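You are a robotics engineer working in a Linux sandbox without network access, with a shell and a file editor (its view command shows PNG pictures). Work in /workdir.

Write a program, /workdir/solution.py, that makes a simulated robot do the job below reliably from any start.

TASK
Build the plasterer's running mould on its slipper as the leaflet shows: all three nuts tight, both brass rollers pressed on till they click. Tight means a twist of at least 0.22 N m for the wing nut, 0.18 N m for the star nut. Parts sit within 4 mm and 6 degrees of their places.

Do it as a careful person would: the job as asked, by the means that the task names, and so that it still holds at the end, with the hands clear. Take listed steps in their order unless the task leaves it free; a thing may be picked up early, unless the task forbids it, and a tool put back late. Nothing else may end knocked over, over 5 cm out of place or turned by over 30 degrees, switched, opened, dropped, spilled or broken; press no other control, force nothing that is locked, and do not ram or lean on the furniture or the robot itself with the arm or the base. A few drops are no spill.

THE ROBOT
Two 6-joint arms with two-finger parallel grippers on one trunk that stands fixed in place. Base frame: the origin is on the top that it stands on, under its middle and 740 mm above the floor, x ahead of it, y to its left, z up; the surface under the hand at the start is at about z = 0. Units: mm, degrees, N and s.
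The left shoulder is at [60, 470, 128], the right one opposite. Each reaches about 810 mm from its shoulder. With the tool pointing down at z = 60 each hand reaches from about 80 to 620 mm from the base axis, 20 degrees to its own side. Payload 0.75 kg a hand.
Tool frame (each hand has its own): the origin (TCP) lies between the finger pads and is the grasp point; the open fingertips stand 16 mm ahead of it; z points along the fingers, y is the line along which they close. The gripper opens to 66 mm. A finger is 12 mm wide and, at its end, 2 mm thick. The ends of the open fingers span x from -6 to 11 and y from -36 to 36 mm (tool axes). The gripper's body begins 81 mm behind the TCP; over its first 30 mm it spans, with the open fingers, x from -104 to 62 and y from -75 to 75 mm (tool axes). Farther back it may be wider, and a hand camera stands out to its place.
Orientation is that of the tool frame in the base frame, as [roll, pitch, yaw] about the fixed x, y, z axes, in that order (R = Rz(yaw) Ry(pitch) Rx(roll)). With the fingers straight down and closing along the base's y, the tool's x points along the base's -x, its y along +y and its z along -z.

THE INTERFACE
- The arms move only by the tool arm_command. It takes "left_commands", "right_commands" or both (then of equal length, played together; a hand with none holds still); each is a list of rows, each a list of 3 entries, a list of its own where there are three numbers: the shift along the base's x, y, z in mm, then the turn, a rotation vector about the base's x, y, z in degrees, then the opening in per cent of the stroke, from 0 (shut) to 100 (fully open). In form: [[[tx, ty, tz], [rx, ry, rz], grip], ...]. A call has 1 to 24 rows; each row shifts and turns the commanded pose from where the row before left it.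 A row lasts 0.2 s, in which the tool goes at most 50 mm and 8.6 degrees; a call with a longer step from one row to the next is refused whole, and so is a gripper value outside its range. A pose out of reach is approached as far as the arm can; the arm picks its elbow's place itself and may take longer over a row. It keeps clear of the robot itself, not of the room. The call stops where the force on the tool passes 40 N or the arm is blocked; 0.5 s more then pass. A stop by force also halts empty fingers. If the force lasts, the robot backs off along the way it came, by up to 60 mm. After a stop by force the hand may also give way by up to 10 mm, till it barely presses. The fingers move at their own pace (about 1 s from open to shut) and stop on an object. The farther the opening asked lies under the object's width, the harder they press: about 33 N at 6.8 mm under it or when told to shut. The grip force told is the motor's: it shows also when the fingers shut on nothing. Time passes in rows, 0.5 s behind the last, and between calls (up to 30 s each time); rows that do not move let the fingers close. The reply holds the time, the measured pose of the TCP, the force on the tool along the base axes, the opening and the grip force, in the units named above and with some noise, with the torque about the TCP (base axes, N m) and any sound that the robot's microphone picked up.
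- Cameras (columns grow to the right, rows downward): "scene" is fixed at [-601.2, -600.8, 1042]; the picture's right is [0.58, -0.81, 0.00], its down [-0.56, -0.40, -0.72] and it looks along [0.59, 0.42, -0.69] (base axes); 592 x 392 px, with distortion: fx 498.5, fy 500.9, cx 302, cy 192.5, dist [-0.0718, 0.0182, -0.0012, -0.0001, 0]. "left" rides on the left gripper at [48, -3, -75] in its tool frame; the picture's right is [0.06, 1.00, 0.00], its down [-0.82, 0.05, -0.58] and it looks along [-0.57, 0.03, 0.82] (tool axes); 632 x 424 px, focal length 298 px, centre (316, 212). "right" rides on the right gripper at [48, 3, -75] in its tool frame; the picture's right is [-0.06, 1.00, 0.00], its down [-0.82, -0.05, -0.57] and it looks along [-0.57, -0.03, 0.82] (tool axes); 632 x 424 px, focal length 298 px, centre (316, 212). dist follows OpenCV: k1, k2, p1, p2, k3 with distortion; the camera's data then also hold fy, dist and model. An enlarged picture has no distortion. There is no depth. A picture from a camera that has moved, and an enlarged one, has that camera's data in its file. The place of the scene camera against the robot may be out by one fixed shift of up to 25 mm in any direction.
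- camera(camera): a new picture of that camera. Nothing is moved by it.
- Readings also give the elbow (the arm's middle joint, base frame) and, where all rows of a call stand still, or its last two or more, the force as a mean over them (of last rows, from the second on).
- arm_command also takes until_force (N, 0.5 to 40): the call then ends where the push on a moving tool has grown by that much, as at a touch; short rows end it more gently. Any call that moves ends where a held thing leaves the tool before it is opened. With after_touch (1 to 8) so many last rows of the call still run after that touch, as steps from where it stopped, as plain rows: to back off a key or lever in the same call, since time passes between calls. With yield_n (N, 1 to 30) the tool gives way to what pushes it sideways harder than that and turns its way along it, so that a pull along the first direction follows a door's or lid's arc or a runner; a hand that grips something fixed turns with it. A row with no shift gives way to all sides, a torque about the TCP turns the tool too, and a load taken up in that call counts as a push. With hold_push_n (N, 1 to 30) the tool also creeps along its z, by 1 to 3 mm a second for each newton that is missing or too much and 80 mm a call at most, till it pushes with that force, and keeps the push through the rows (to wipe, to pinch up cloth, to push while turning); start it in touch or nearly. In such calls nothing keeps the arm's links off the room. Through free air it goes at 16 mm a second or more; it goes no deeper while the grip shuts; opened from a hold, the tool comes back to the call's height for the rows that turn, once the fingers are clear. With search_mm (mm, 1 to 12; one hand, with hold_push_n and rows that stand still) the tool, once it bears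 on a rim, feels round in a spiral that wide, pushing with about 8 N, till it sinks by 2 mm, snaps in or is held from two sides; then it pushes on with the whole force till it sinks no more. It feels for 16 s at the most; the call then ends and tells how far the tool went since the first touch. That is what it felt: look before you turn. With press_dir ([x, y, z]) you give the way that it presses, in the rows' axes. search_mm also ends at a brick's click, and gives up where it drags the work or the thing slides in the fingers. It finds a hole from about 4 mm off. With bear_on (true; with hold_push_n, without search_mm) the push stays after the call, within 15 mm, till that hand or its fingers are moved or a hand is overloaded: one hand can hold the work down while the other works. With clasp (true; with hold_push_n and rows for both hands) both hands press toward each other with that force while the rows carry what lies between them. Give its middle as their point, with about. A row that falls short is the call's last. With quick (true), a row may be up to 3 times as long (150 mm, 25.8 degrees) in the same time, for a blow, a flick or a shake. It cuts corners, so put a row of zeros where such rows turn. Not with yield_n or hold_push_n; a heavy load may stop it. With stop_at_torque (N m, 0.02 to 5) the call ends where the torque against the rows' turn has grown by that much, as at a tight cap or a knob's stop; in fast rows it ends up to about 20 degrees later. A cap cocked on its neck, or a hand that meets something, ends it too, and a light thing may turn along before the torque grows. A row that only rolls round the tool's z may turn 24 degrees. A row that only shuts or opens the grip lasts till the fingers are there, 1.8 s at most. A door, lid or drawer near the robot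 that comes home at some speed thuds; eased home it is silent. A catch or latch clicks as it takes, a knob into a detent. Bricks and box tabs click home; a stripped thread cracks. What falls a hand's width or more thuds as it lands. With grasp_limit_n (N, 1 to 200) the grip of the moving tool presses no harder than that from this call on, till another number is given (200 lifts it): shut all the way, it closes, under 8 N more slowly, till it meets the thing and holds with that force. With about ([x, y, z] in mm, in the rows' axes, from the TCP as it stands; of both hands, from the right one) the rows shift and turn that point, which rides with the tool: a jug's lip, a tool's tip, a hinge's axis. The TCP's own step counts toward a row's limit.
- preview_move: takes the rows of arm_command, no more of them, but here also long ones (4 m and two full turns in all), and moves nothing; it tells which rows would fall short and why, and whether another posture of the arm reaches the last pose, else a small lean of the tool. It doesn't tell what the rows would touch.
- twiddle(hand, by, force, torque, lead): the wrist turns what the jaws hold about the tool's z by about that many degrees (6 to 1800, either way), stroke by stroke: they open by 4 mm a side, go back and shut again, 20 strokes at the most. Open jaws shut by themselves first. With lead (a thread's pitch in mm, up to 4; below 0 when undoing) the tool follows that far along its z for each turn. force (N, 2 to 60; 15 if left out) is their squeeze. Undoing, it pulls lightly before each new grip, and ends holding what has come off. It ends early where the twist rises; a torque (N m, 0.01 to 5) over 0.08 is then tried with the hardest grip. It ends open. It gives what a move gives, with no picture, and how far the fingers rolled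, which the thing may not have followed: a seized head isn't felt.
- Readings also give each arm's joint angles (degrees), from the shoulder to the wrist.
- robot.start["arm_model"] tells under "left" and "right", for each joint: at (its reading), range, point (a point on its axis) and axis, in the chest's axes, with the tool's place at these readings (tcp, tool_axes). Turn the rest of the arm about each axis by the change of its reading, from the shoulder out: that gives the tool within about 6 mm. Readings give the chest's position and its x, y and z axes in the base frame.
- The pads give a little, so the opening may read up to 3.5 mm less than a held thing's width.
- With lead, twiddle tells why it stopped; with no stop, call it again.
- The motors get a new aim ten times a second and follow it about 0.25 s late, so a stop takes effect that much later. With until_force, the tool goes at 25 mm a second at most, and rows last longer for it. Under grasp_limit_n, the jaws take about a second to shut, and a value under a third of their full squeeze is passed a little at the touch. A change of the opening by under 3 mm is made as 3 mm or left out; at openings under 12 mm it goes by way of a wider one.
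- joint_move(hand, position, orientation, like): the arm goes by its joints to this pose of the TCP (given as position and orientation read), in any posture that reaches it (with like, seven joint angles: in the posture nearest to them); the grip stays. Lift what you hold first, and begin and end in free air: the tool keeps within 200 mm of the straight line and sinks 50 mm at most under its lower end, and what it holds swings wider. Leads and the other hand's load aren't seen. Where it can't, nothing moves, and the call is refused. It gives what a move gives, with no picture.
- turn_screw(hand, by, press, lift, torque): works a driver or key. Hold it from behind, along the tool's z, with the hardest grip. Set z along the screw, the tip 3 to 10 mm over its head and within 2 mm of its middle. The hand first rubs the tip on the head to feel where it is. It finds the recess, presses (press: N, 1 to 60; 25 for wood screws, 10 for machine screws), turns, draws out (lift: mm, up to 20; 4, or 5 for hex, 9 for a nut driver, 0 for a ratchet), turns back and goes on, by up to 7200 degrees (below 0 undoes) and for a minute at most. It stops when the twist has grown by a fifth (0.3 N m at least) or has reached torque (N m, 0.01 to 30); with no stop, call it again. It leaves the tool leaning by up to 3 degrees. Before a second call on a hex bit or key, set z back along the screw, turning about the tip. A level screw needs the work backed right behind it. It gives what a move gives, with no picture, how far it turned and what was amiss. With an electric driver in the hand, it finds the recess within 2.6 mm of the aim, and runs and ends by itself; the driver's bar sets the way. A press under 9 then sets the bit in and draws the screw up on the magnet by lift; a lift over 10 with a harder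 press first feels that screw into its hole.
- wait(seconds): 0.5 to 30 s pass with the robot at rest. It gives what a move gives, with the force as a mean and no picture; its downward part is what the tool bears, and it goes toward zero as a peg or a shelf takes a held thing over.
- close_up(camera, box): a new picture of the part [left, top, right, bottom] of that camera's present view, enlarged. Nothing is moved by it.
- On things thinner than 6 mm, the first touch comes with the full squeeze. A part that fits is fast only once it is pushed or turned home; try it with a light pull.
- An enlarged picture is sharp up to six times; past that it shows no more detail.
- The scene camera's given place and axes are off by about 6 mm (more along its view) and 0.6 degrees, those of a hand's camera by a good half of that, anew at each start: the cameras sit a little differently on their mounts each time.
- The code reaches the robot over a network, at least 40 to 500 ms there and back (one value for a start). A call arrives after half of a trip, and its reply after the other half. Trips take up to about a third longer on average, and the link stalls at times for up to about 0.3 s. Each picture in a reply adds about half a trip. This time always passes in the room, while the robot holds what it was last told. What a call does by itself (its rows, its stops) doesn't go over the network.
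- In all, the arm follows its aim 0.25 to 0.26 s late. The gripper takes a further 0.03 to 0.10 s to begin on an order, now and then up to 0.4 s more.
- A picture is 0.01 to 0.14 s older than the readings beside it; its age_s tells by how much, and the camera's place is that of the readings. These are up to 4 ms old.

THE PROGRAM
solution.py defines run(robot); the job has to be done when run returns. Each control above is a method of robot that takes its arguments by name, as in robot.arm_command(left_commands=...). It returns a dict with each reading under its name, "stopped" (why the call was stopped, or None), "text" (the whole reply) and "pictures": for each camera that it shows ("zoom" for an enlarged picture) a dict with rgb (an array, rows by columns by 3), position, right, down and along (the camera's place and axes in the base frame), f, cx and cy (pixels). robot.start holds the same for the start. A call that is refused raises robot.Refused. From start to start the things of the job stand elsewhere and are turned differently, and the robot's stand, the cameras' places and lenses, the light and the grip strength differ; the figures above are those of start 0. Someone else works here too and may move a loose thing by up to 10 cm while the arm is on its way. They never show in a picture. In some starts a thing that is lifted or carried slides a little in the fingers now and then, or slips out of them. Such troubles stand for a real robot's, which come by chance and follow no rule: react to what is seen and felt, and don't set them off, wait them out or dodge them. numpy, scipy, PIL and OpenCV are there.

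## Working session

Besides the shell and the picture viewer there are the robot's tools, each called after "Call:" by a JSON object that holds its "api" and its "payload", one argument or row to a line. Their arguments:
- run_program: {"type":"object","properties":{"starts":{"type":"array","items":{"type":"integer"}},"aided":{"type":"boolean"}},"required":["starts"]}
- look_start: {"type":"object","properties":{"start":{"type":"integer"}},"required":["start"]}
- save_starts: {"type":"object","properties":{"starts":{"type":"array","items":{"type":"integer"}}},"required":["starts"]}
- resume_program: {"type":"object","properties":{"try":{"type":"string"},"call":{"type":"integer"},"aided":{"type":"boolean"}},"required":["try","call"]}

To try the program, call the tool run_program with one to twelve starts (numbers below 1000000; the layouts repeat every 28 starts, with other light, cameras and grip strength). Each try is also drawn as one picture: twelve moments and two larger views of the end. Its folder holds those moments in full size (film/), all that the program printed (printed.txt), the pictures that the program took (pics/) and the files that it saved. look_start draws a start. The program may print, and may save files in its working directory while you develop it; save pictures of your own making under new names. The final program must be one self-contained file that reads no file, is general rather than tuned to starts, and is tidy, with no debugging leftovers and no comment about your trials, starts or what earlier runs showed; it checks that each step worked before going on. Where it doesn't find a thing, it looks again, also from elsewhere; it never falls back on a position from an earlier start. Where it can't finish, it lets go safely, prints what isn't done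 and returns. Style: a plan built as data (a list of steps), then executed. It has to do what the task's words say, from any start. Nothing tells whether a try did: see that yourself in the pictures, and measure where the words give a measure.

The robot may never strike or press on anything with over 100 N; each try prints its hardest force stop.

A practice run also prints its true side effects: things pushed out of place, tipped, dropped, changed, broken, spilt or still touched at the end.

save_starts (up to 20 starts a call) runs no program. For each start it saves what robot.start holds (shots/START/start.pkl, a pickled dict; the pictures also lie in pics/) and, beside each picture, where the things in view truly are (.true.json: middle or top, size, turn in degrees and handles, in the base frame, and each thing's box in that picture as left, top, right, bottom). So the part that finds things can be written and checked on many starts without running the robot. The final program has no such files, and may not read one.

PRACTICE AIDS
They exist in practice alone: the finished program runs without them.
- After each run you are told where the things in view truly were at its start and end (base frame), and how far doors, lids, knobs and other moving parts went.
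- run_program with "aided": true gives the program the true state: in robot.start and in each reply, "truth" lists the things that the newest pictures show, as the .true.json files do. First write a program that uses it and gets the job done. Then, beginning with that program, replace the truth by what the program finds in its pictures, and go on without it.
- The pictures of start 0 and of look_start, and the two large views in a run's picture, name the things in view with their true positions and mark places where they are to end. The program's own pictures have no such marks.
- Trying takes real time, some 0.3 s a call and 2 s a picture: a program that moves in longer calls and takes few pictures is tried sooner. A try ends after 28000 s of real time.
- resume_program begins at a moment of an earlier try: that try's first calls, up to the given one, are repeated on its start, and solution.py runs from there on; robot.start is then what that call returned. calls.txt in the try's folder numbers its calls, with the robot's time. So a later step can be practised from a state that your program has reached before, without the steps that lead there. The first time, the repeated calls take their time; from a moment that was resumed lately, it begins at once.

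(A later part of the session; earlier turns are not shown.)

```bash
cd /workdir && ls && wc -l src/*.py && cat mk.sh && cat src/a_geom.py src/b_shapes.py
```

```text
__pycache__
an1.py
an2.pkl
an2.py
an3.pkl
an3.py
an4.py
batch.py
col0.pkl
col1.pkl
dev.py
dev2.py
devhooks.py
em.pkl
em0.py
em1.py
exp1.py
exp2.py
exp3.py
exp4.py
fit.pkl
fr.py
lay.py
lg.sh
lib0.py
lib1.py
mk.sh
mont.py
o0.txt
o1.txt
off.py
old
ov.py
p1.txt
p2.txt
par.pkl
pics
plot.py
prep.py
probe1.py
reg.py
runs
self.pkl
sf.py
shapefit.py
shots
solution.py
src
start0
sv.py
t1.py
t2.py
t3.py
t4.py
t5.py
t6.py
t7.py
t8.py
t9.py
v
  138 src/a_geom.py
  202 src/b_shapes.py
  222 src/c_sight.py
   74 src/d_belief.py
  214 src/e_arm.py
  224 src/f_cell.py
  241 src/g_hands.py
  265 src/j_job.py
 1580 total
#!/bin/bash
# mk.sh [extra files]: build solution.py from the parts
cd /workdir; cat src/*.py "$@" > solution.py; python3 -m py_compile solution.py && python3 -m pyflakes solution.py 2>/dev/null | head
from collections import namedtuple

import cv2
import numpy as np
from scipy.linalg import block_diag
from scipy.spatial.transform import Rotation

X, Y, Z = np.eye(3)


# ---------------------------------------------------------------- geometry

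def turn(vector):
    """Rotation matrix of a rotation vector in degrees."""
    return cv2.Rodrigues(np.radians(np.array(vector, float)))[0]


def turn_of(matrix):
    """Rotation vector in degrees of a rotation matrix."""
    return Rotation.from_matrix(matrix).as_rotvec(degrees=True)


def pose(place=(0, 0, 0), axes=None):
    T = np.eye(4)
    T[:3, 3] = place
    if axes is not None:
        T[:3, :3] = axes
    return T


def flat(x, y, z=0.0, heading=0.0):
    """An upright pose."""
    return pose((x, y, z), turn(Z * heading))


def inv(T):
    return pose(-T[:3, :3].T @ T[:3, 3], T[:3, :3].T)


def at(T, points):
    return np.asarray(points, float) @ T[:3, :3].T + T[:3, 3]


def moved(T, shift):
    return pose(T[:3, 3] + shift, T[:3, :3])


def nudge(step):
    """The pose of six numbers: a shift in mm and a turn in degrees."""
    return pose(step[:3], turn(step[3:]))


def step_of(T):
    return np.r_[T[:3, 3], turn_of(T[:3, :3])]


def blend(A, B, share):
    return pose(A[:3, 3] + share * (B[:3, 3] - A[:3, 3]),
                turn(share * turn_of(B[:3, :3] @ A[:3, :3].T)) @ A[:3, :3])


def norm(v):
    return float(np.linalg.norm(v))


def unit(v):
    return v / np.maximum(np.linalg.norm(v, axis=-1, keepdims=True), 1e-9)


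def wrap(angle, period=360.0):
    return (angle + period / 2) % period - period / 2


def bearing(v):
    return float(np.degrees(np.arctan2(v[1], v[0])))


def heading_of(T):
    return bearing(T[:3, 1]) - 90


def tilt_of(T):
    return float(np.degrees(np.arccos(np.clip(abs(T[2, 2]), 0, 1))))


def downward(heading, lean=0.0, roll=0.0):
    """Tool axes with the fingers down and the camera looking along the heading.
    A positive lean swings the fingertips back, towards the camera's side."""
    return turn(Z * heading) @ turn(X * roll) @ turn(Y * (lean + 180))


def twists(T):
    """Base-frame twists (about the origin, in radians) of the six small steps of a frame."""
    R = T[:3, :3]
    G = np.zeros((6, 6))
    G[:3, :3] = R
    G[3:, 3:] = np.radians(R)
    G[:3, 3:] = np.cross(T[:3, 3], G[3:, 3:].T).T
    return G


# ---------------------------------------------------------------- the arms' kinematics

UPPER_ARM = np.array([60.0, 0.0, 300.0])
FOREARM, HAND_LENGTH = 300.0, 199.7
JOINT_LOW = np.array([-76.4, -98.0, 20.0, -170.0, 8.0, -171.0])
JOINT_HIGH = np.array([76.4, 66.0, 174.0, 170.0, 123.0, 171.0])


def forward(shoulder, q):
    """The tool's pose, and each joint's point and axis."""
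    R1 = turn(Z * q[0])
    elbow = shoulder + R1 @ turn(Y * q[1]) @ UPPER_ARM
    R3 = R1 @ turn(Y * (q[1] + q[2] - 90))
    wrist = elbow + R3[:, 0] * FOREARM
    R5 = R3 @ turn(X * q[3]) @ turn(Y * q[4])
    T = pose(wrist + R5[:, 0] * HAND_LENGTH, R5 @ turn(X * q[5]) @ turn(Y * 90))
    points = np.array([shoulder, shoulder, elbow, wrist, wrist, wrist])
    axes = np.array([Z, R1[:, 1], R1[:, 1], R3[:, 0], R5[:, 1], R5[:, 0]])
    return T, points, axes


def inverse(shoulder, T):
    """The joint angles of a tool pose; out of reach, the arm is stretched towards it."""
    w = T[:3, 3] - T[:3, 2] * HAND_LENGTH - shoulder
    swing, far, upper = bearing(w), norm(w), norm(UPPER_ARM)
    inner = np.degrees(np.arccos(np.clip((upper ** 2 + far ** 2 - FOREARM ** 2) / (2 * upper * far), -1, 1)))
    bend = np.degrees(np.arccos(np.clip((far ** 2 - upper ** 2 - FOREARM ** 2) / (2 * upper * FOREARM), -1, 1)))
    crank = bearing(UPPER_ARM[[2, 0]])
    lift, elbow = bearing((w[2], norm(w[:2]))) - inner - crank, bend + crank
    M = (turn(Z * swing) @ turn(Y * (lift + elbow - 90))).T @ T[:3, :3] @ turn(Y * -90)
    pitch = np.degrees(np.arccos(np.clip(M[0, 0], -1, 1)))
    return np.array([swing, lift, elbow, bearing((-M[2, 0], M[1, 0])), pitch, bearing((M[0, 2], M[0, 1]))])


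def joint_room(q):
    """Degrees left to the nearest joint limit."""
    return float(min((q - JOINT_LOW).min(), (JOINT_HIGH - q).min()))


# ---------------------------------------------------------------- the things' shapes

BENCH, WOOD, PALE, STEEL, ZINC, GREEN, BRASS, BLACK, HOLE, ROBOT, PAPER, GLINT = range(12)
BLUNT, SHARP, LIDS = range(3)


class Solid:
    """A convex solid between two rings of corners. It shows no edges, all, or only those of its lids."""

    def __init__(self, low, high, stuff, sharp=SHARP):
        low, high = np.array(low, float), np.array(high, float)
        n = len(low)
        self.corners = np.vstack([low, high])
        self.stuff, self.sharp = stuff, sharp
        self.middle = self.corners.mean(0)
        self.low, self.high = self.corners.min(0), self.corners.max(0)
        self.radius = np.linalg.norm(self.corners - self.middle, axis=1).max()
        low2, high2 = np.roll(low, -1, 0), np.roll(high, -1, 0)
        normals = unit(np.vstack([np.cross(low, low2).sum(0), np.cross(high, high2).sum(0),
                                  np.cross(high2 - low, high - low2)]))
        spots = np.vstack([low.mean(0), high.mean(0), (low + low2 + high + high2) / 4])
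        self.normals = normals * np.sign(((spots - self.middle) * normals).sum(1))[:, None]
        self.offsets = (self.normals * spots).sum(1)
        i = np.arange(n)
        j = (i + 1) % n
        self.ends = np.vstack([np.c_[i, j], np.c_[i + n, j + n], np.c_[j, j + n]])
        self.faces = np.vstack([np.c_[0 * i, i + 2], np.c_[0 * i + 1, i + 2], np.c_[i + 2, j + 2]])
        self.creased = (self.normals[self.faces[:, 0]] * self.normals[self.faces[:, 1]]).sum(1) < 0.6

    def hit(self, eye, rays):
        """How far along each ray it is met (inf where missed), and on which face."""
        towards = rays @ self.normals.T
        towards[np.abs(towards) < 1e-9] = 1e-9
        t = (self.offsets - self.normals @ eye) / towards
        entering = np.where(towards < 0, t, -np.inf)
        face, near = entering.argmax(1), entering.max(1)
        met = (near < np.where(towards > 0, t, np.inf).min(1)) & (near > 0)
        return np.where(met, near, np.inf), face


def prism(outline, axis, low, high, stuff, sharp=SHARP):
    return Solid(np.insert(np.array(outline, float), axis, low, 1),
                 np.insert(np.array(outline, float), axis, high, 1), stuff, sharp)


def box(xs, ys, zs, stuff, sharp=SHARP):
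    return prism([(xs[0], ys[0]), (xs[1], ys[0]), (xs[1], ys[1]), (xs[0], ys[1])], 2, *zs, stuff, sharp)


def post(x, y, zs, radius, stuff, top_radius=None, sides=20, sharp=SHARP):
    a = np.arange(sides) * 2 * np.pi / sides
    ring = np.c_[np.cos(a), np.sin(a), 0 * a] * (1 + 3.3 / sides ** 2)
    return Solid(ring * radius + (x, y, zs[0]), ring * (top_radius or radius) + (x, y, zs[1]), stuff, sharp)


def disc(x, y, z, radius, stuff=HOLE):
    """A patch on a face: a dark hole, or bare metal that glints."""
    return post(x, y, (z - 0.02, z + 0.02), radius, stuff, sharp=LIDS)


def pin(x, y, zs, radius, stuff, chamfer=1.3):
    neck = zs[1] - chamfer
    return [post(x, y, (zs[0], neck), radius, stuff, sharp=BLUNT),
            post(x, y, (neck, zs[1]), radius, stuff, radius - chamfer, sharp=BLUNT),
            disc(x, y, zs[1], radius - chamfer, GLINT if stuff == STEEL else stuff)]


def profile(levels, back, ys, stuff):
    """A plate with a straight back edge; levels are (z, x) points up its moulded front edge."""
    return [prism([(x0, z0), (back, z0), (back, z1), (x1, z1)], 1, *ys, stuff)
            for (z0, x0), (z1, x1) in zip(levels, levels[1:]) if z1 > z0]


def slipper_shape(L=140, W=58, H=22, mx=25.4, my=9.4, mc=0, sx=42, sy=107, sr=4, sh=53, dy=43.8, dr=4, dh=38, px=-50,
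                  py=115, pr=4, ph=34.5):
    solids = [box((-W, W), (-L, L), (0, H), WOOD), box((mc - mx, mc + mx), (-my, my), (H - 0.02, H + 0.02), HOLE, LIDS)]
    for s in (1, -1):
        solids += pin(sx, s * sy, (H, sh), sr, STEEL, 0.95) + pin(sx, s * dy, (H, dh), dr, PALE)
        solids += pin(px, s * py, (H, ph), pr, STEEL)
    return solids


def stock_shape(L=55, T=9, H=124.5, sx=12, sr=3.0, sh=140, tx=25, td=18, a=17.2, b=-36, c=27.5, d=82.3, e=102.3):
    levels = [(0, -L), (a, -L), (a, b), (c, b), (29, -26), (36, -14), (48, -5), (61, -1), (d, 0), (d, -14),
              (93, -17), (101, -27), (e, -37), (e, -L), (H, -L)]
    return (profile(levels, L, (-T, T), WOOD) + [box((-tx, tx), (-T, T), (2 - td, 0), WOOD), box((2 - tx, tx - 2), (2 - T, T - 2), (-td, 2 - td), WOOD, BLUNT)]
            + pin(sx, 0, (H, sh), sr, STEEL, 0.9))


def template_shape(f=-55, k=26, y0=-12, y1=-9.5, z0=0, H=126, tb=-30, th=149, fx=-4, fy=9, hx=12, hr=4, d=79.7, e=99.5,
                   ft=2.5):
    levels = [(z0, f), (16, f), (16, -40), (26, -40), (28, -28), (34, -17), (46, -8), (60, -4), (d, -3), (d, -17),
              (91, -21), (98, -29), (e, -39), (e, f), (H, f)]
    return (profile(levels, k, (y0, y1), ZINC) + [box((f, tb), (y0, y1), (H, th), ZINC),
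            box((fx, k), (y1, fy), (H - ft, H), ZINC), disc(hx, 0, H, hr)])


def brace_shape(L=56, W=14, F=11.6, T=7.9, H=95, U=42.5, a=-15.6, b=3.6, c=68, d=94.9, h1=22.1, h2=-41.1, hr=4.5):
    return [box((-W, W), (-L, L), (0, F), WOOD), box((-T, T), (U, L), (F, H), WOOD),
            prism([(a, F), (b, F), (U, c), (U, d)], 0, -T, T, WOOD), disc(0, h1, F, hr), disc(0, h2, F, hr)]


def washer_shape(r=11.25, h=5, hr=5.0):
    return [post(0, 0, (0, h), r, STEEL, sides=24, sharp=LIDS), disc(0, 0, h, hr, GLINT), disc(0, 0, 0, hr, GLINT)]


def wing_shape(r=7.5, h=11.2, hr=4.2, t=1.8, w=20.6, top=22.5, a=13, b=18.5, c=18.2, d=14.4, e=9, f=3):
    outline = np.array([(6.5, f), (12, f + 1.5), (18, e), (w, d), (w, c), (b, top), (a, top - .6), (6.5, h)])
    return [post(0, 0, (0, h), r, STEEL, sharp=LIDS), disc(0, 0, h, hr, GLINT)] + [
        prism(outline * (s, 1), 0, -t, t, STEEL) for s in (1, -1)]


def star_shape(r=7.5, h=17.4, top=27.5, c=11.25, l=5.75, core=14.35):
    lobes = [post(c * np.cos(a), c * np.sin(a), (h, top), l, BLACK, sides=14) for a in np.radians(np.arange(0, 360, 60))]
    return lobes + [post(0, 0, (0, h), r, BLACK), post(0, 0, (h, top), core, BLACK)]


def roller_shape(r=12, h=15.5, top=18, tr=5):
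    return [post(0, 0, (0, h), r, BRASS, sides=28), post(0, 0, (h, top), r, BRASS, tr, sides=28)]


def tray_shape(W=60, L=75, H=8, px=-28, py=40, pr=7.5, ph=18, qr=3, qh=24):
    solids = [box((-W, W), (-L, L), (0, H), GREEN)]
    for s in (1, -1):
        solids += [post(px, s * py, (H, ph), pr, GREEN, sharp=BLUNT)] + pin(px, s * py, (ph, qh), qr, STEEL)
    return solids


def socket_shape(L=62, W=31.5, H=22):
    return [box((-L, L), (-W, W), (0, H), GREEN)]


def hanger_shape(x0=-27, x1=49, y0=-21, y1=37, H=8, a=-60, b=32.6, c=-22, d=-6, e=12.5, f=-4, g=26, w=9):
    return [box((x0, x1), (y0, y1), (0, H), GREEN), box((a, b), (c, d), (0, e), GREEN),
            box((f, g), (-w, w), (H, 137.5), GREEN)] + pin(12, 0, (137.5, 147), 2.7, STEEL)


def leaflet_shape():
    return [prism([(-96, 0), (-93, 0), (60, 263), (57, 265)], 1, -210, 210, PAPER),
            prism([(-93, 0), (96, 0), (60, 263)], 1, -205, 205, PAPER, BLUNT)]


def trunk_shape():
    solids = [post(0, 0, (0, 80), 48, ROBOT, sides=12, sharp=BLUNT), post(-8, 0, (80, 700), 28, ROBOT, sides=8, sharp=BLUNT)]
    for y in (470, -470):
        solids += [post(60, y, (0, 14), 104, ROBOT, sides=8, sharp=BLUNT),
                   post(60, y, (14, 150), 58, ROBOT, sides=12, sharp=BLUNT),
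                   box((-125, 0), (y - 45, y + 45), (0, 75), ROBOT, BLUNT)]
    return solids


def finger_shape(opening):
    """Both fingers in the tool's frame."""
    solids = []
    for side in (1, -1):
        rings = [[(x, side * (opening / 2 + y), z) for x, y in ((x0, y0), (x1, y0), (x1, y1), (x0, y1))]
                 for x0, x1, y0, y1, z in ((-1.84, 8.15, 0, 1.37, 15.5), (-20.2, 18.35, 5.1, 23.5, -35),
                                           (-24, 27, 4, 27, -43), (-28, 30, 4, 28, -58), (-22, 22, 4, 24, -78))]
        solids += [Solid(a, b, ROBOT, BLUNT if k else SHARP) for k, (a, b) in enumerate(zip(rings, rings[1:]))]
    return solids


HAND = [box((-30, 30), (-75, 75), (-104, -78), ROBOT, BLUNT), box((28, 63), (-18, 18), (-100, -66), ROBOT, BLUNT),
        prism([(-30, -112), (-72, -92), (-104, -104), (-98, -142), (-30, -140)], 1, -24, 24, ROBOT, BLUNT),
        box((-30, 30), (-30, 30), (-225, -104), ROBOT, BLUNT)]
LINK = [box((-25, 320), (-27, 27), (-27, 27), ROBOT, BLUNT)]


def skin(solids, spacing):
    """Points all over the surfaces of some solids."""
    def divide(a, b):
        return np.linspace(a, b, int(np.linalg.norm(b - a, axis=-1).max() / spacing) + 2)

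    points = []
    for solid in solids:
        rings = solid.corners.reshape(2, -1, 3)
        rims = np.concatenate([divide(rings[:, k - 1], rings[:, k])[1:] for k in range(rings.shape[1])])
        middles = rings.mean(1)
        points += [divide(rims[:, 0], rims[:, 1])] + [divide(rims[:, k], 0 * rims[:, k] + middles[k]) for k in (0, 1)]
    points = np.vstack([p.reshape(-1, 3) for p in points])
    return points[np.unique(np.floor(points / (0.5 * spacing)), axis=0, return_index=True)[1]]


def gaps(points, bodies, within):
    """Each point's distance from the nearest of some (solids, pose) bodies, as far as it is within that much."""
    gap = np.full(len(points), float(within))
    for solids, T in bodies:
        local = (points - T[:3, 3]) @ T[:3, :3]
        low, high = np.array([solid.low for solid in solids]), np.array([solid.high for solid in solids])
        close = np.flatnonzero(((local > low.min(0) - within) & (local < high.max(0) + within)).all(1))
        if not len(close):
            continue
        local = local[close]
        for k in np.flatnonzero(((local.max(0) > low - within) & (local.min(0) < high + within)).all(1)):
            boxed = np.sqrt((np.maximum(np.maximum(low[k] - local, local - high[k]), 0) ** 2).sum(1))
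            near = np.flatnonzero(boxed < within)
            if len(near) and solids[k].stuff not in (HOLE, GLINT):
                planes = (local[near] @ solids[k].normals.T - solids[k].offsets).max(1)
                gap[close[near]] = np.minimum(gap[close[near]], np.where(planes > 0, np.maximum(planes, boxed[near]), planes))
    return gap
```

```bash
cd /workdir && cat src/c_sight.py src/d_belief.py
```

```text
# ---------------------------------------------------------------- seeing

class Picture:
    """A picture with its lens. The camera's axes are right, down and along."""

    def __init__(self, data):
        self.rgb = np.ascontiguousarray(data["rgb"])
        self.f = float(data["f"])
        self.centre = np.array([data["cx"], data["cy"]], float) - 0.5
        self.size = np.array(self.rgb.shape[1::-1])
        axes = Rotation.from_matrix(np.array([data["right"], data["down"], data["along"]]).T).as_matrix()
        self.told = pose(data["position"], axes)
        self.smooth = cv2.GaussianBlur(self.rgb.astype(np.float32), (0, 0), 0.6)

    def project(self, camera, points):
        p = at(inv(camera), points)
        return self.centre + self.f * p[..., :2] / np.maximum(p[..., 2:], 1.0), p[..., 2]

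    def rays(self, camera, pixels):
        """Base-frame rays, each one unit deep."""
        d = (np.asarray(pixels, float) - self.centre) / self.f
        return np.concatenate([d, np.ones_like(d[..., :1])], -1) @ camera[:3, :3].T

    def on_level(self, camera, pixels, z):
        rays = self.rays(camera, pixels)
        return camera[:3, 3] + rays * ((z - camera[2, 3]) / np.minimum(rays[..., 2:], -1e-3))

    def holds(self, pixels, margin=0):
        return ((pixels >= margin) & (pixels <= self.size - 1 - margin)).all(-1)


def sample(image, pixels):
    pixels = pixels.astype(np.float32)
    return cv2.remap(image, pixels[..., 0], pixels[..., 1], cv2.INTER_LINEAR, borderMode=cv2.BORDER_REPLICATE)


def cast(bodies, eye, rays):
    """What each ray meets first among (solids, pose) bodies: depth, body, stuff and face normal."""
    depth = np.full(len(rays), np.inf)
    which = np.full(len(rays), -1)
    stuff = np.full(len(rays), BENCH)
    normal = np.tile(Z, (len(rays), 1))
    for k, (solids, T) in enumerate(bodies):
        local, start = rays @ T[:3, :3], at(inv(T), eye)
        directions = unit(local)
        for solid in solids if len(rays) else ():
            away = solid.middle - start
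            slack = away @ away - solid.radius ** 2
            near = np.flatnonzero(directions @ away > np.sqrt(slack)) if slack > 0 else np.arange(len(rays))
            if len(near):
                t, face = solid.hit(start, local[near])
                first = t < depth[near] - 1e-4
                near = near[first]
                depth[near], which[near], stuff[near] = t[first], k, solid.stuff
                normal[near] = solid.normals[face[first]] @ T[:3, :3].T
    return depth, which, stuff, normal


class Outline:
    """Points on the edges that a body should show among others, with the stuffs on their near and far sides."""

    def __init__(self, picture, camera, body, others, spacing=4.0):
        eye, found, (solids, T) = camera[:3, 3], [np.zeros((0, 6))], body
        start = at(inv(T), eye)
        for solid in solids:
            front = (solid.normals @ start > solid.offsets)[solid.faces]
            shown = (front[:, 0] != front[:, 1]) | (front[:, 0] & solid.creased)
            edges = np.flatnonzero(front[:, 0] & (solid.faces[:, 0] < 2) if solid.sharp == LIDS else shown)
            if solid.sharp == BLUNT or not len(edges):
                continue
            ends = at(T, solid.corners)[solid.ends[edges]]
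            pixels, depth = picture.project(camera, ends)
            length = np.minimum(np.linalg.norm(pixels[:, 1] - pixels[:, 0], axis=1), 1500) * (depth.max(1) > 15)
            counts = np.diff(np.r_[0, np.floor(np.cumsum(length) / spacing + 0.5)]).astype(int)
            e = np.repeat(np.arange(len(edges)), counts)
            share = (np.arange(len(e)) - np.repeat(np.cumsum(counts) - counts, counts) + 0.5) / counts[e]
            along = ends[e, 1] - ends[e, 0]
            found.append(np.c_[ends[e, 0] + share[:, None] * along, unit(along)])
        found = np.vstack(found)
        found = found[at(inv(camera), found[:, :3])[:, 2] > 15]
        found = found[picture.holds(picture.project(camera, found[:, :3])[0], 4)]
        points, n = found[:, :3], len(found)
        pixels, depth = picture.project(camera, points)
        tangent = unit(picture.project(camera, points + 0.1 * found[:, 3:6])[0] - pixels)
        across = tangent[:, ::-1] * (1, -1)
        probes = pixels + np.array([0, -0.7, 0.7, -2.5, 2.5, -5, 5])[:, None, None] * across
        far, _, stuff, normal = (a.reshape(7, n, *a.shape[1:]) for a in
                                 cast([body] + others, eye, picture.rays(camera, probes.reshape(-1, 2))))
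        plain = (stuff[1] == stuff[3]) & (stuff[2] == stuff[4])
        same = (stuff[1] == stuff[2]) & (((normal[1] * normal[2]).sum(1) > 0.6) | np.isin(stuff[1], (BLACK, BRASS, ROBOT)))
        keep = (far[0] > depth - 0.6) & plain & ~same & ((stuff != ROBOT).all(0) | (solids[0].stuff == ROBOT))
        swap = (far[2] < far[1])[keep, None]
        self.points, self.pixels, self.depth = points[keep], pixels[keep], depth[keep]
        self.across = np.where(swap, -across[keep], across[keep])
        self.stuff = np.where(swap, stuff[2:0:-1, keep].T, stuff[1:3, keep].T)


# Typical log(red / green), log(blue / green) and log brightness of each stuff.
TINTS = np.array([[0.17, -0.38, 5.1], [0.52, -0.43, 4.5], [0.3, -0.4, 4.9], [0.03, -0.05, 4.8], [0.03, -0.05, 4.5],
                  [-0.2, -0.22, 4.5], [0.35, -1.1, 4.7], [0.05, -0.03, 3.4], [0.2, -0.2, 3.2], [0.05, -0.1, 2.8],
                  [0.04, -0.1, 5.3], [0.03, -0.05, 4.8]])
SURE_SHADE = np.isin(np.arange(len(TINTS)), (BLACK, HOLE, ROBOT))


def tints(rgb):
    logs = np.log(rgb + 8.0)
    return np.stack([logs[..., 0] - logs[..., 1], logs[..., 2] - logs[..., 1], np.log(rgb.mean(-1) + 12.0)], -1)


def edge_merit(near, far, stuff):
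    """How well the tints on both sides of an edge (points by trials by 3) suit the stuffs there; 0 to 1.
    A thing's own tint with its shadow beyond suits as well."""
    change, expected = far - near, TINTS[stuff[:, 1]] - TINTS[stuff[:, 0]]
    shaded = SURE_SHADE[stuff].any(1)
    colour = expected[:, :2] * ~shaded[:, None]
    size = np.linalg.norm(colour, axis=1)
    hue = (change[..., :2] * unit(colour)[:, None]).sum(-1) / np.clip(0.36 * size, 0.07, 0.2)[:, None]
    shade = np.where(shaded[:, None], change[..., 2] * np.sign(expected[:, 2:]) / 0.6, np.abs(change[..., 2]) / 0.3)
    share = np.where(size > 0.12, 0.65, 0.0)[:, None]
    likeness = np.exp(-((near[..., :2] - TINTS[stuff[:, :1], :2]) ** 2).sum(-1) / 0.06) * ~shaded[:, None]
    shadow = likeness * np.tanh(-change[..., 2] / 0.4)
    return np.maximum(share * np.tanh(hue) + (1 - share) * np.tanh(shade), shadow.clip(0))


def edge_profiles(picture, outline, reach):
    """Merit and steepness at half-pixel steps across each outline point."""
    steps = np.arange(-2 * reach - 5, 2 * reach + 6) / 2
    spots = outline.pixels[:, None] + steps[None, :, None] * outline.across[:, None]
    along = (outline.across[:, ::-1] * (1, -1))[:, None]
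    rgb = sum(sample(picture.smooth, spots + k * along) for k in (-1.2, 0, 1.2)) / 3
    tint, colour = tints(rgb), rgb - rgb.mean(2, keepdims=True)
    near, far = np.dstack([tint[:, :-10, :2], tint[:, 2:-8, 2]]), np.dstack([tint[:, 10:, :2], tint[:, 8:-2, 2]])
    slopes = np.dstack([rgb[:, 6:-4] - rgb[:, 4:-6], colour[:, 8:-2] - colour[:, 2:-8]])
    return steps[5:-5], edge_merit(near, far, outline.stuff) * picture.holds(spots[:, 5:-5], 1), np.linalg.norm(slopes, axis=2)


def find_edges(picture, outline, reach):
    """How far across each outline point its edge lies, in pixels, and how clear that edge is."""
    steps, merit, steep = edge_profiles(picture, outline, reach)
    peak = (steep[:, 1:-1] >= steep[:, :-2]) & (steep[:, 1:-1] > steep[:, 2:])
    rating = merit[:, 1:-1] * peak * np.tanh(steep[:, 1:-1] / 12) * (steep[:, 1:-1] / steep.max(1, keepdims=True).clip(1)) ** 0.3
    best = (rating * (1 - 0.4 * (steps[1:-1] / reach) ** 2)).argmax(1)
    rows = np.arange(len(best))
    a, b, c = (steep[rows, best + k] for k in range(3))
    return steps[best + 1] + 0.25 * (a - c) / np.minimum(a - 2 * b + c, -1e-6).clip(None, -np.abs(a - c) / 2), rating[rows, best]


def pixel_rows(picture, camera, points):
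    """How each point's column and row change with each base-frame twist of its body."""
    p = at(inv(camera), points)
    g = (np.eye(3)[:2] - (p[:, :2] / p[:, 2:])[:, :, None] * Z) * (picture.f / p[:, 2, None, None]) @ camera[:3, :3].T
    return np.concatenate([g, np.cross(points[:, None], g)], 2)


def edge_rows(picture, camera, points, across):
    return np.einsum("ni,nij->nj", across, pixel_rows(picture, camera, points))


def seek(picture, outline, spread, rng, tries=1500):
    """The best match of an outline whose pixels move by spread @ z, for z of unit variance: an annealed search."""
    chosen = rng.permutation(len(outline.pixels))[:220]
    pixels, across, stuff = outline.pixels[chosen, None], outline.across[chosen, None], outline.stuff[chosen]
    _, sizes, ways = np.linalg.svd(spread[chosen].reshape(2 * len(chosen), -1), full_matrices=False)
    sizes = sizes / np.sqrt(len(chosen))
    ways, sizes = ways[sizes > 0.3][:9], sizes[sizes > 0.3][:9]
    if not len(sizes):
        return np.zeros(spread.shape[2])
    basis = spread[chosen] @ ways.T
    z = rng.normal(size=(2 * tries, len(sizes))) * 1.15
    z[0] = 0
    gaps = np.geomspace(max(sizes[0] / 3.5, 2.0), 1.3, 6)
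    for gap in gaps:
        tint = tints(cv2.GaussianBlur(picture.smooth, (0, 0), 0.45 * gap))
        spots = pixels + (basis @ z.T).transpose(0, 2, 1)
        merit = edge_merit(sample(tint, spots - gap * across), sample(tint, spots + gap * across), stuff)
        score = np.where(picture.holds(spots), merit, 0.3).mean(0) - 0.004 * (z ** 2).sum(1)
        best = z[np.argsort(-score)[:tries // 25]]
        jitter = np.minimum(0.8 * gap / sizes, 0.7) * rng.uniform(0.15, 1, (tries, 1))
        z = np.vstack([best, best[rng.integers(len(best), size=tries)] + rng.normal(size=(tries, len(sizes))) * jitter])
    return best[0] @ ways


Match = namedtuple("Match", "step weight quality count")


def match(picture, camera, body, others, spread, rng):
    """Fit a body to a picture's edges, by a step from its pose that has the covariance spread beforehand.
    Gives that step, the information that the edges hold about it, and the share of them that was seen."""
    solids, T = body
    step, root, prior = np.zeros(6), np.linalg.cholesky(spread), np.linalg.inv(spread)

    def outline(spacing):
        return Outline(picture, camera, (solids, T @ nudge(step)), others, spacing)

    edges = outline(6.0)
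    if len(edges.points) < 8:
        return None
    scale = picture.f / np.median(edges.depth)
    spacing = np.clip(len(edges.points) / 40, 2.5, 12)
    for share in (1.0, 0.3):
        swing = pixel_rows(picture, camera, edges.points) @ twists(T @ nudge(step)) @ root * share
        if len(swing) >= 8 and np.sqrt((swing ** 2).sum((1, 2)).mean()) > 2.0:
            step = step + share * root @ seek(picture, edges, swing, rng)
            edges = outline(spacing)
    blur = np.hypot(0.45, 0.12 * scale)
    for reach in (7, 5, 4, 3.5):
        edges = outline(spacing)
        if len(edges.points) < 12:
            return None
        offsets, clear = find_edges(picture, edges, int(np.ceil(reach * blur)))
        rows = edge_rows(picture, camera, edges.points, edges.across) @ twists(T @ nudge(step))
        change = np.zeros(6)
        for width in (0.7 * reach, 0.5 * reach, 0.4 * reach):
            misses = (offsets - rows @ change) / blur
            weights = clear / (1 + (misses / width) ** 2) ** 2 / blur ** 2 * min(1, 40 / len(rows))
            weight = rows.T @ (rows * weights[:, None])
            change = np.linalg.solve(weight + prior, rows.T @ (weights * offsets) - prior @ step)
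        step = step + change
    telling = np.where((edges.stuff[:, 0] == edges.stuff[:, 1]) | (edges.stuff == GLINT).any(1), 0.3, 1.0)
    return Match(step, weight, float(np.average((clear > 0.25) & (np.abs(misses) < 2), weights=telling)), telling.sum())


# ---------------------------------------------------------------- what is known

class Belief:
    """One Gaussian estimate of the arms' errors, the cameras' mounts and the things' poses."""

    def __init__(self):
        self.cov, self.members = np.zeros((0, 0)), []

    def enrol(self, member, spreads):
        self.members.append(member)
        self.cov = block_diag(self.cov, np.diag(np.square(spreads)))
        return slice(len(self.cov) - len(spreads), len(self.cov))

    def between(self, body, frame):
        """How the unknowns move a body against a frame, as steps in the body's own axes."""
        return np.linalg.solve(twists(body.pose), body.rows() - (0 if frame is None else frame.rows()))

    def spread(self, body, frame, play=(0.12, 0.12, 0.12, 0.06, 0.06, 0.06)):
        rows = self.between(body, frame)
        return rows @ self.cov @ rows.T + np.diag(np.square(play))

    def learn(self, body, frame, spread, step, weight):
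        """Take in that the body stands that step off against the frame."""
        lever = self.cov @ self.between(body, frame).T
        change = lever @ np.linalg.solve(spread, step)
        self.cov -= lever @ np.linalg.solve(np.eye(6) + weight @ spread, weight) @ lever.T
        self.cov = (self.cov + self.cov.T) / 2
        for member in self.members:
            member.correct(change[member.slots])


class Body:
    """Solids that rest on the bench (no parent), on another body or in a hand."""

    def __init__(self, belief, name, solids):
        self.belief, self.name, self.solids = belief, name, solids
        self.parent, self.local, self.known = None, np.eye(4), False
        self.slots = belief.enrol(self, np.zeros(6))

    @property
    def pose(self):
        return self.local if self.parent is None else self.parent.pose @ self.local

    @property
    def shape(self):
        return self.solids, self.pose

    def rows(self):
        rows = np.zeros((6, len(self.belief.cov))) if self.parent is None else self.parent.rows()
        rows[:, self.slots] += twists(self.pose)
        return rows

    def correct(self, step):
        self.local = self.local @ nudge(step)

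    def put(self, parent, T, spreads, frame=None):
        """Start afresh from this pose, unsure by the spreads along and about a frame's axes."""
        self.parent, self.known = parent, True
        self.local = T if parent is None else inv(parent.pose) @ T
        self.belief.cov[self.slots] = self.belief.cov[:, self.slots] = 0
        self.loosen(spreads, frame)

    def lose(self):
        """Keep its pose only as a hint of where to look for it."""
        self.put(None, self.pose, np.zeros(6))
        self.known = False

    def loosen(self, spreads, frame=None):
        root = np.diag(np.array(spreads, float))
        if frame is not None:
            root = np.linalg.solve(twists(self.pose), twists(frame) @ root)
        self.belief.cov[self.slots, self.slots] += root @ root.T
```

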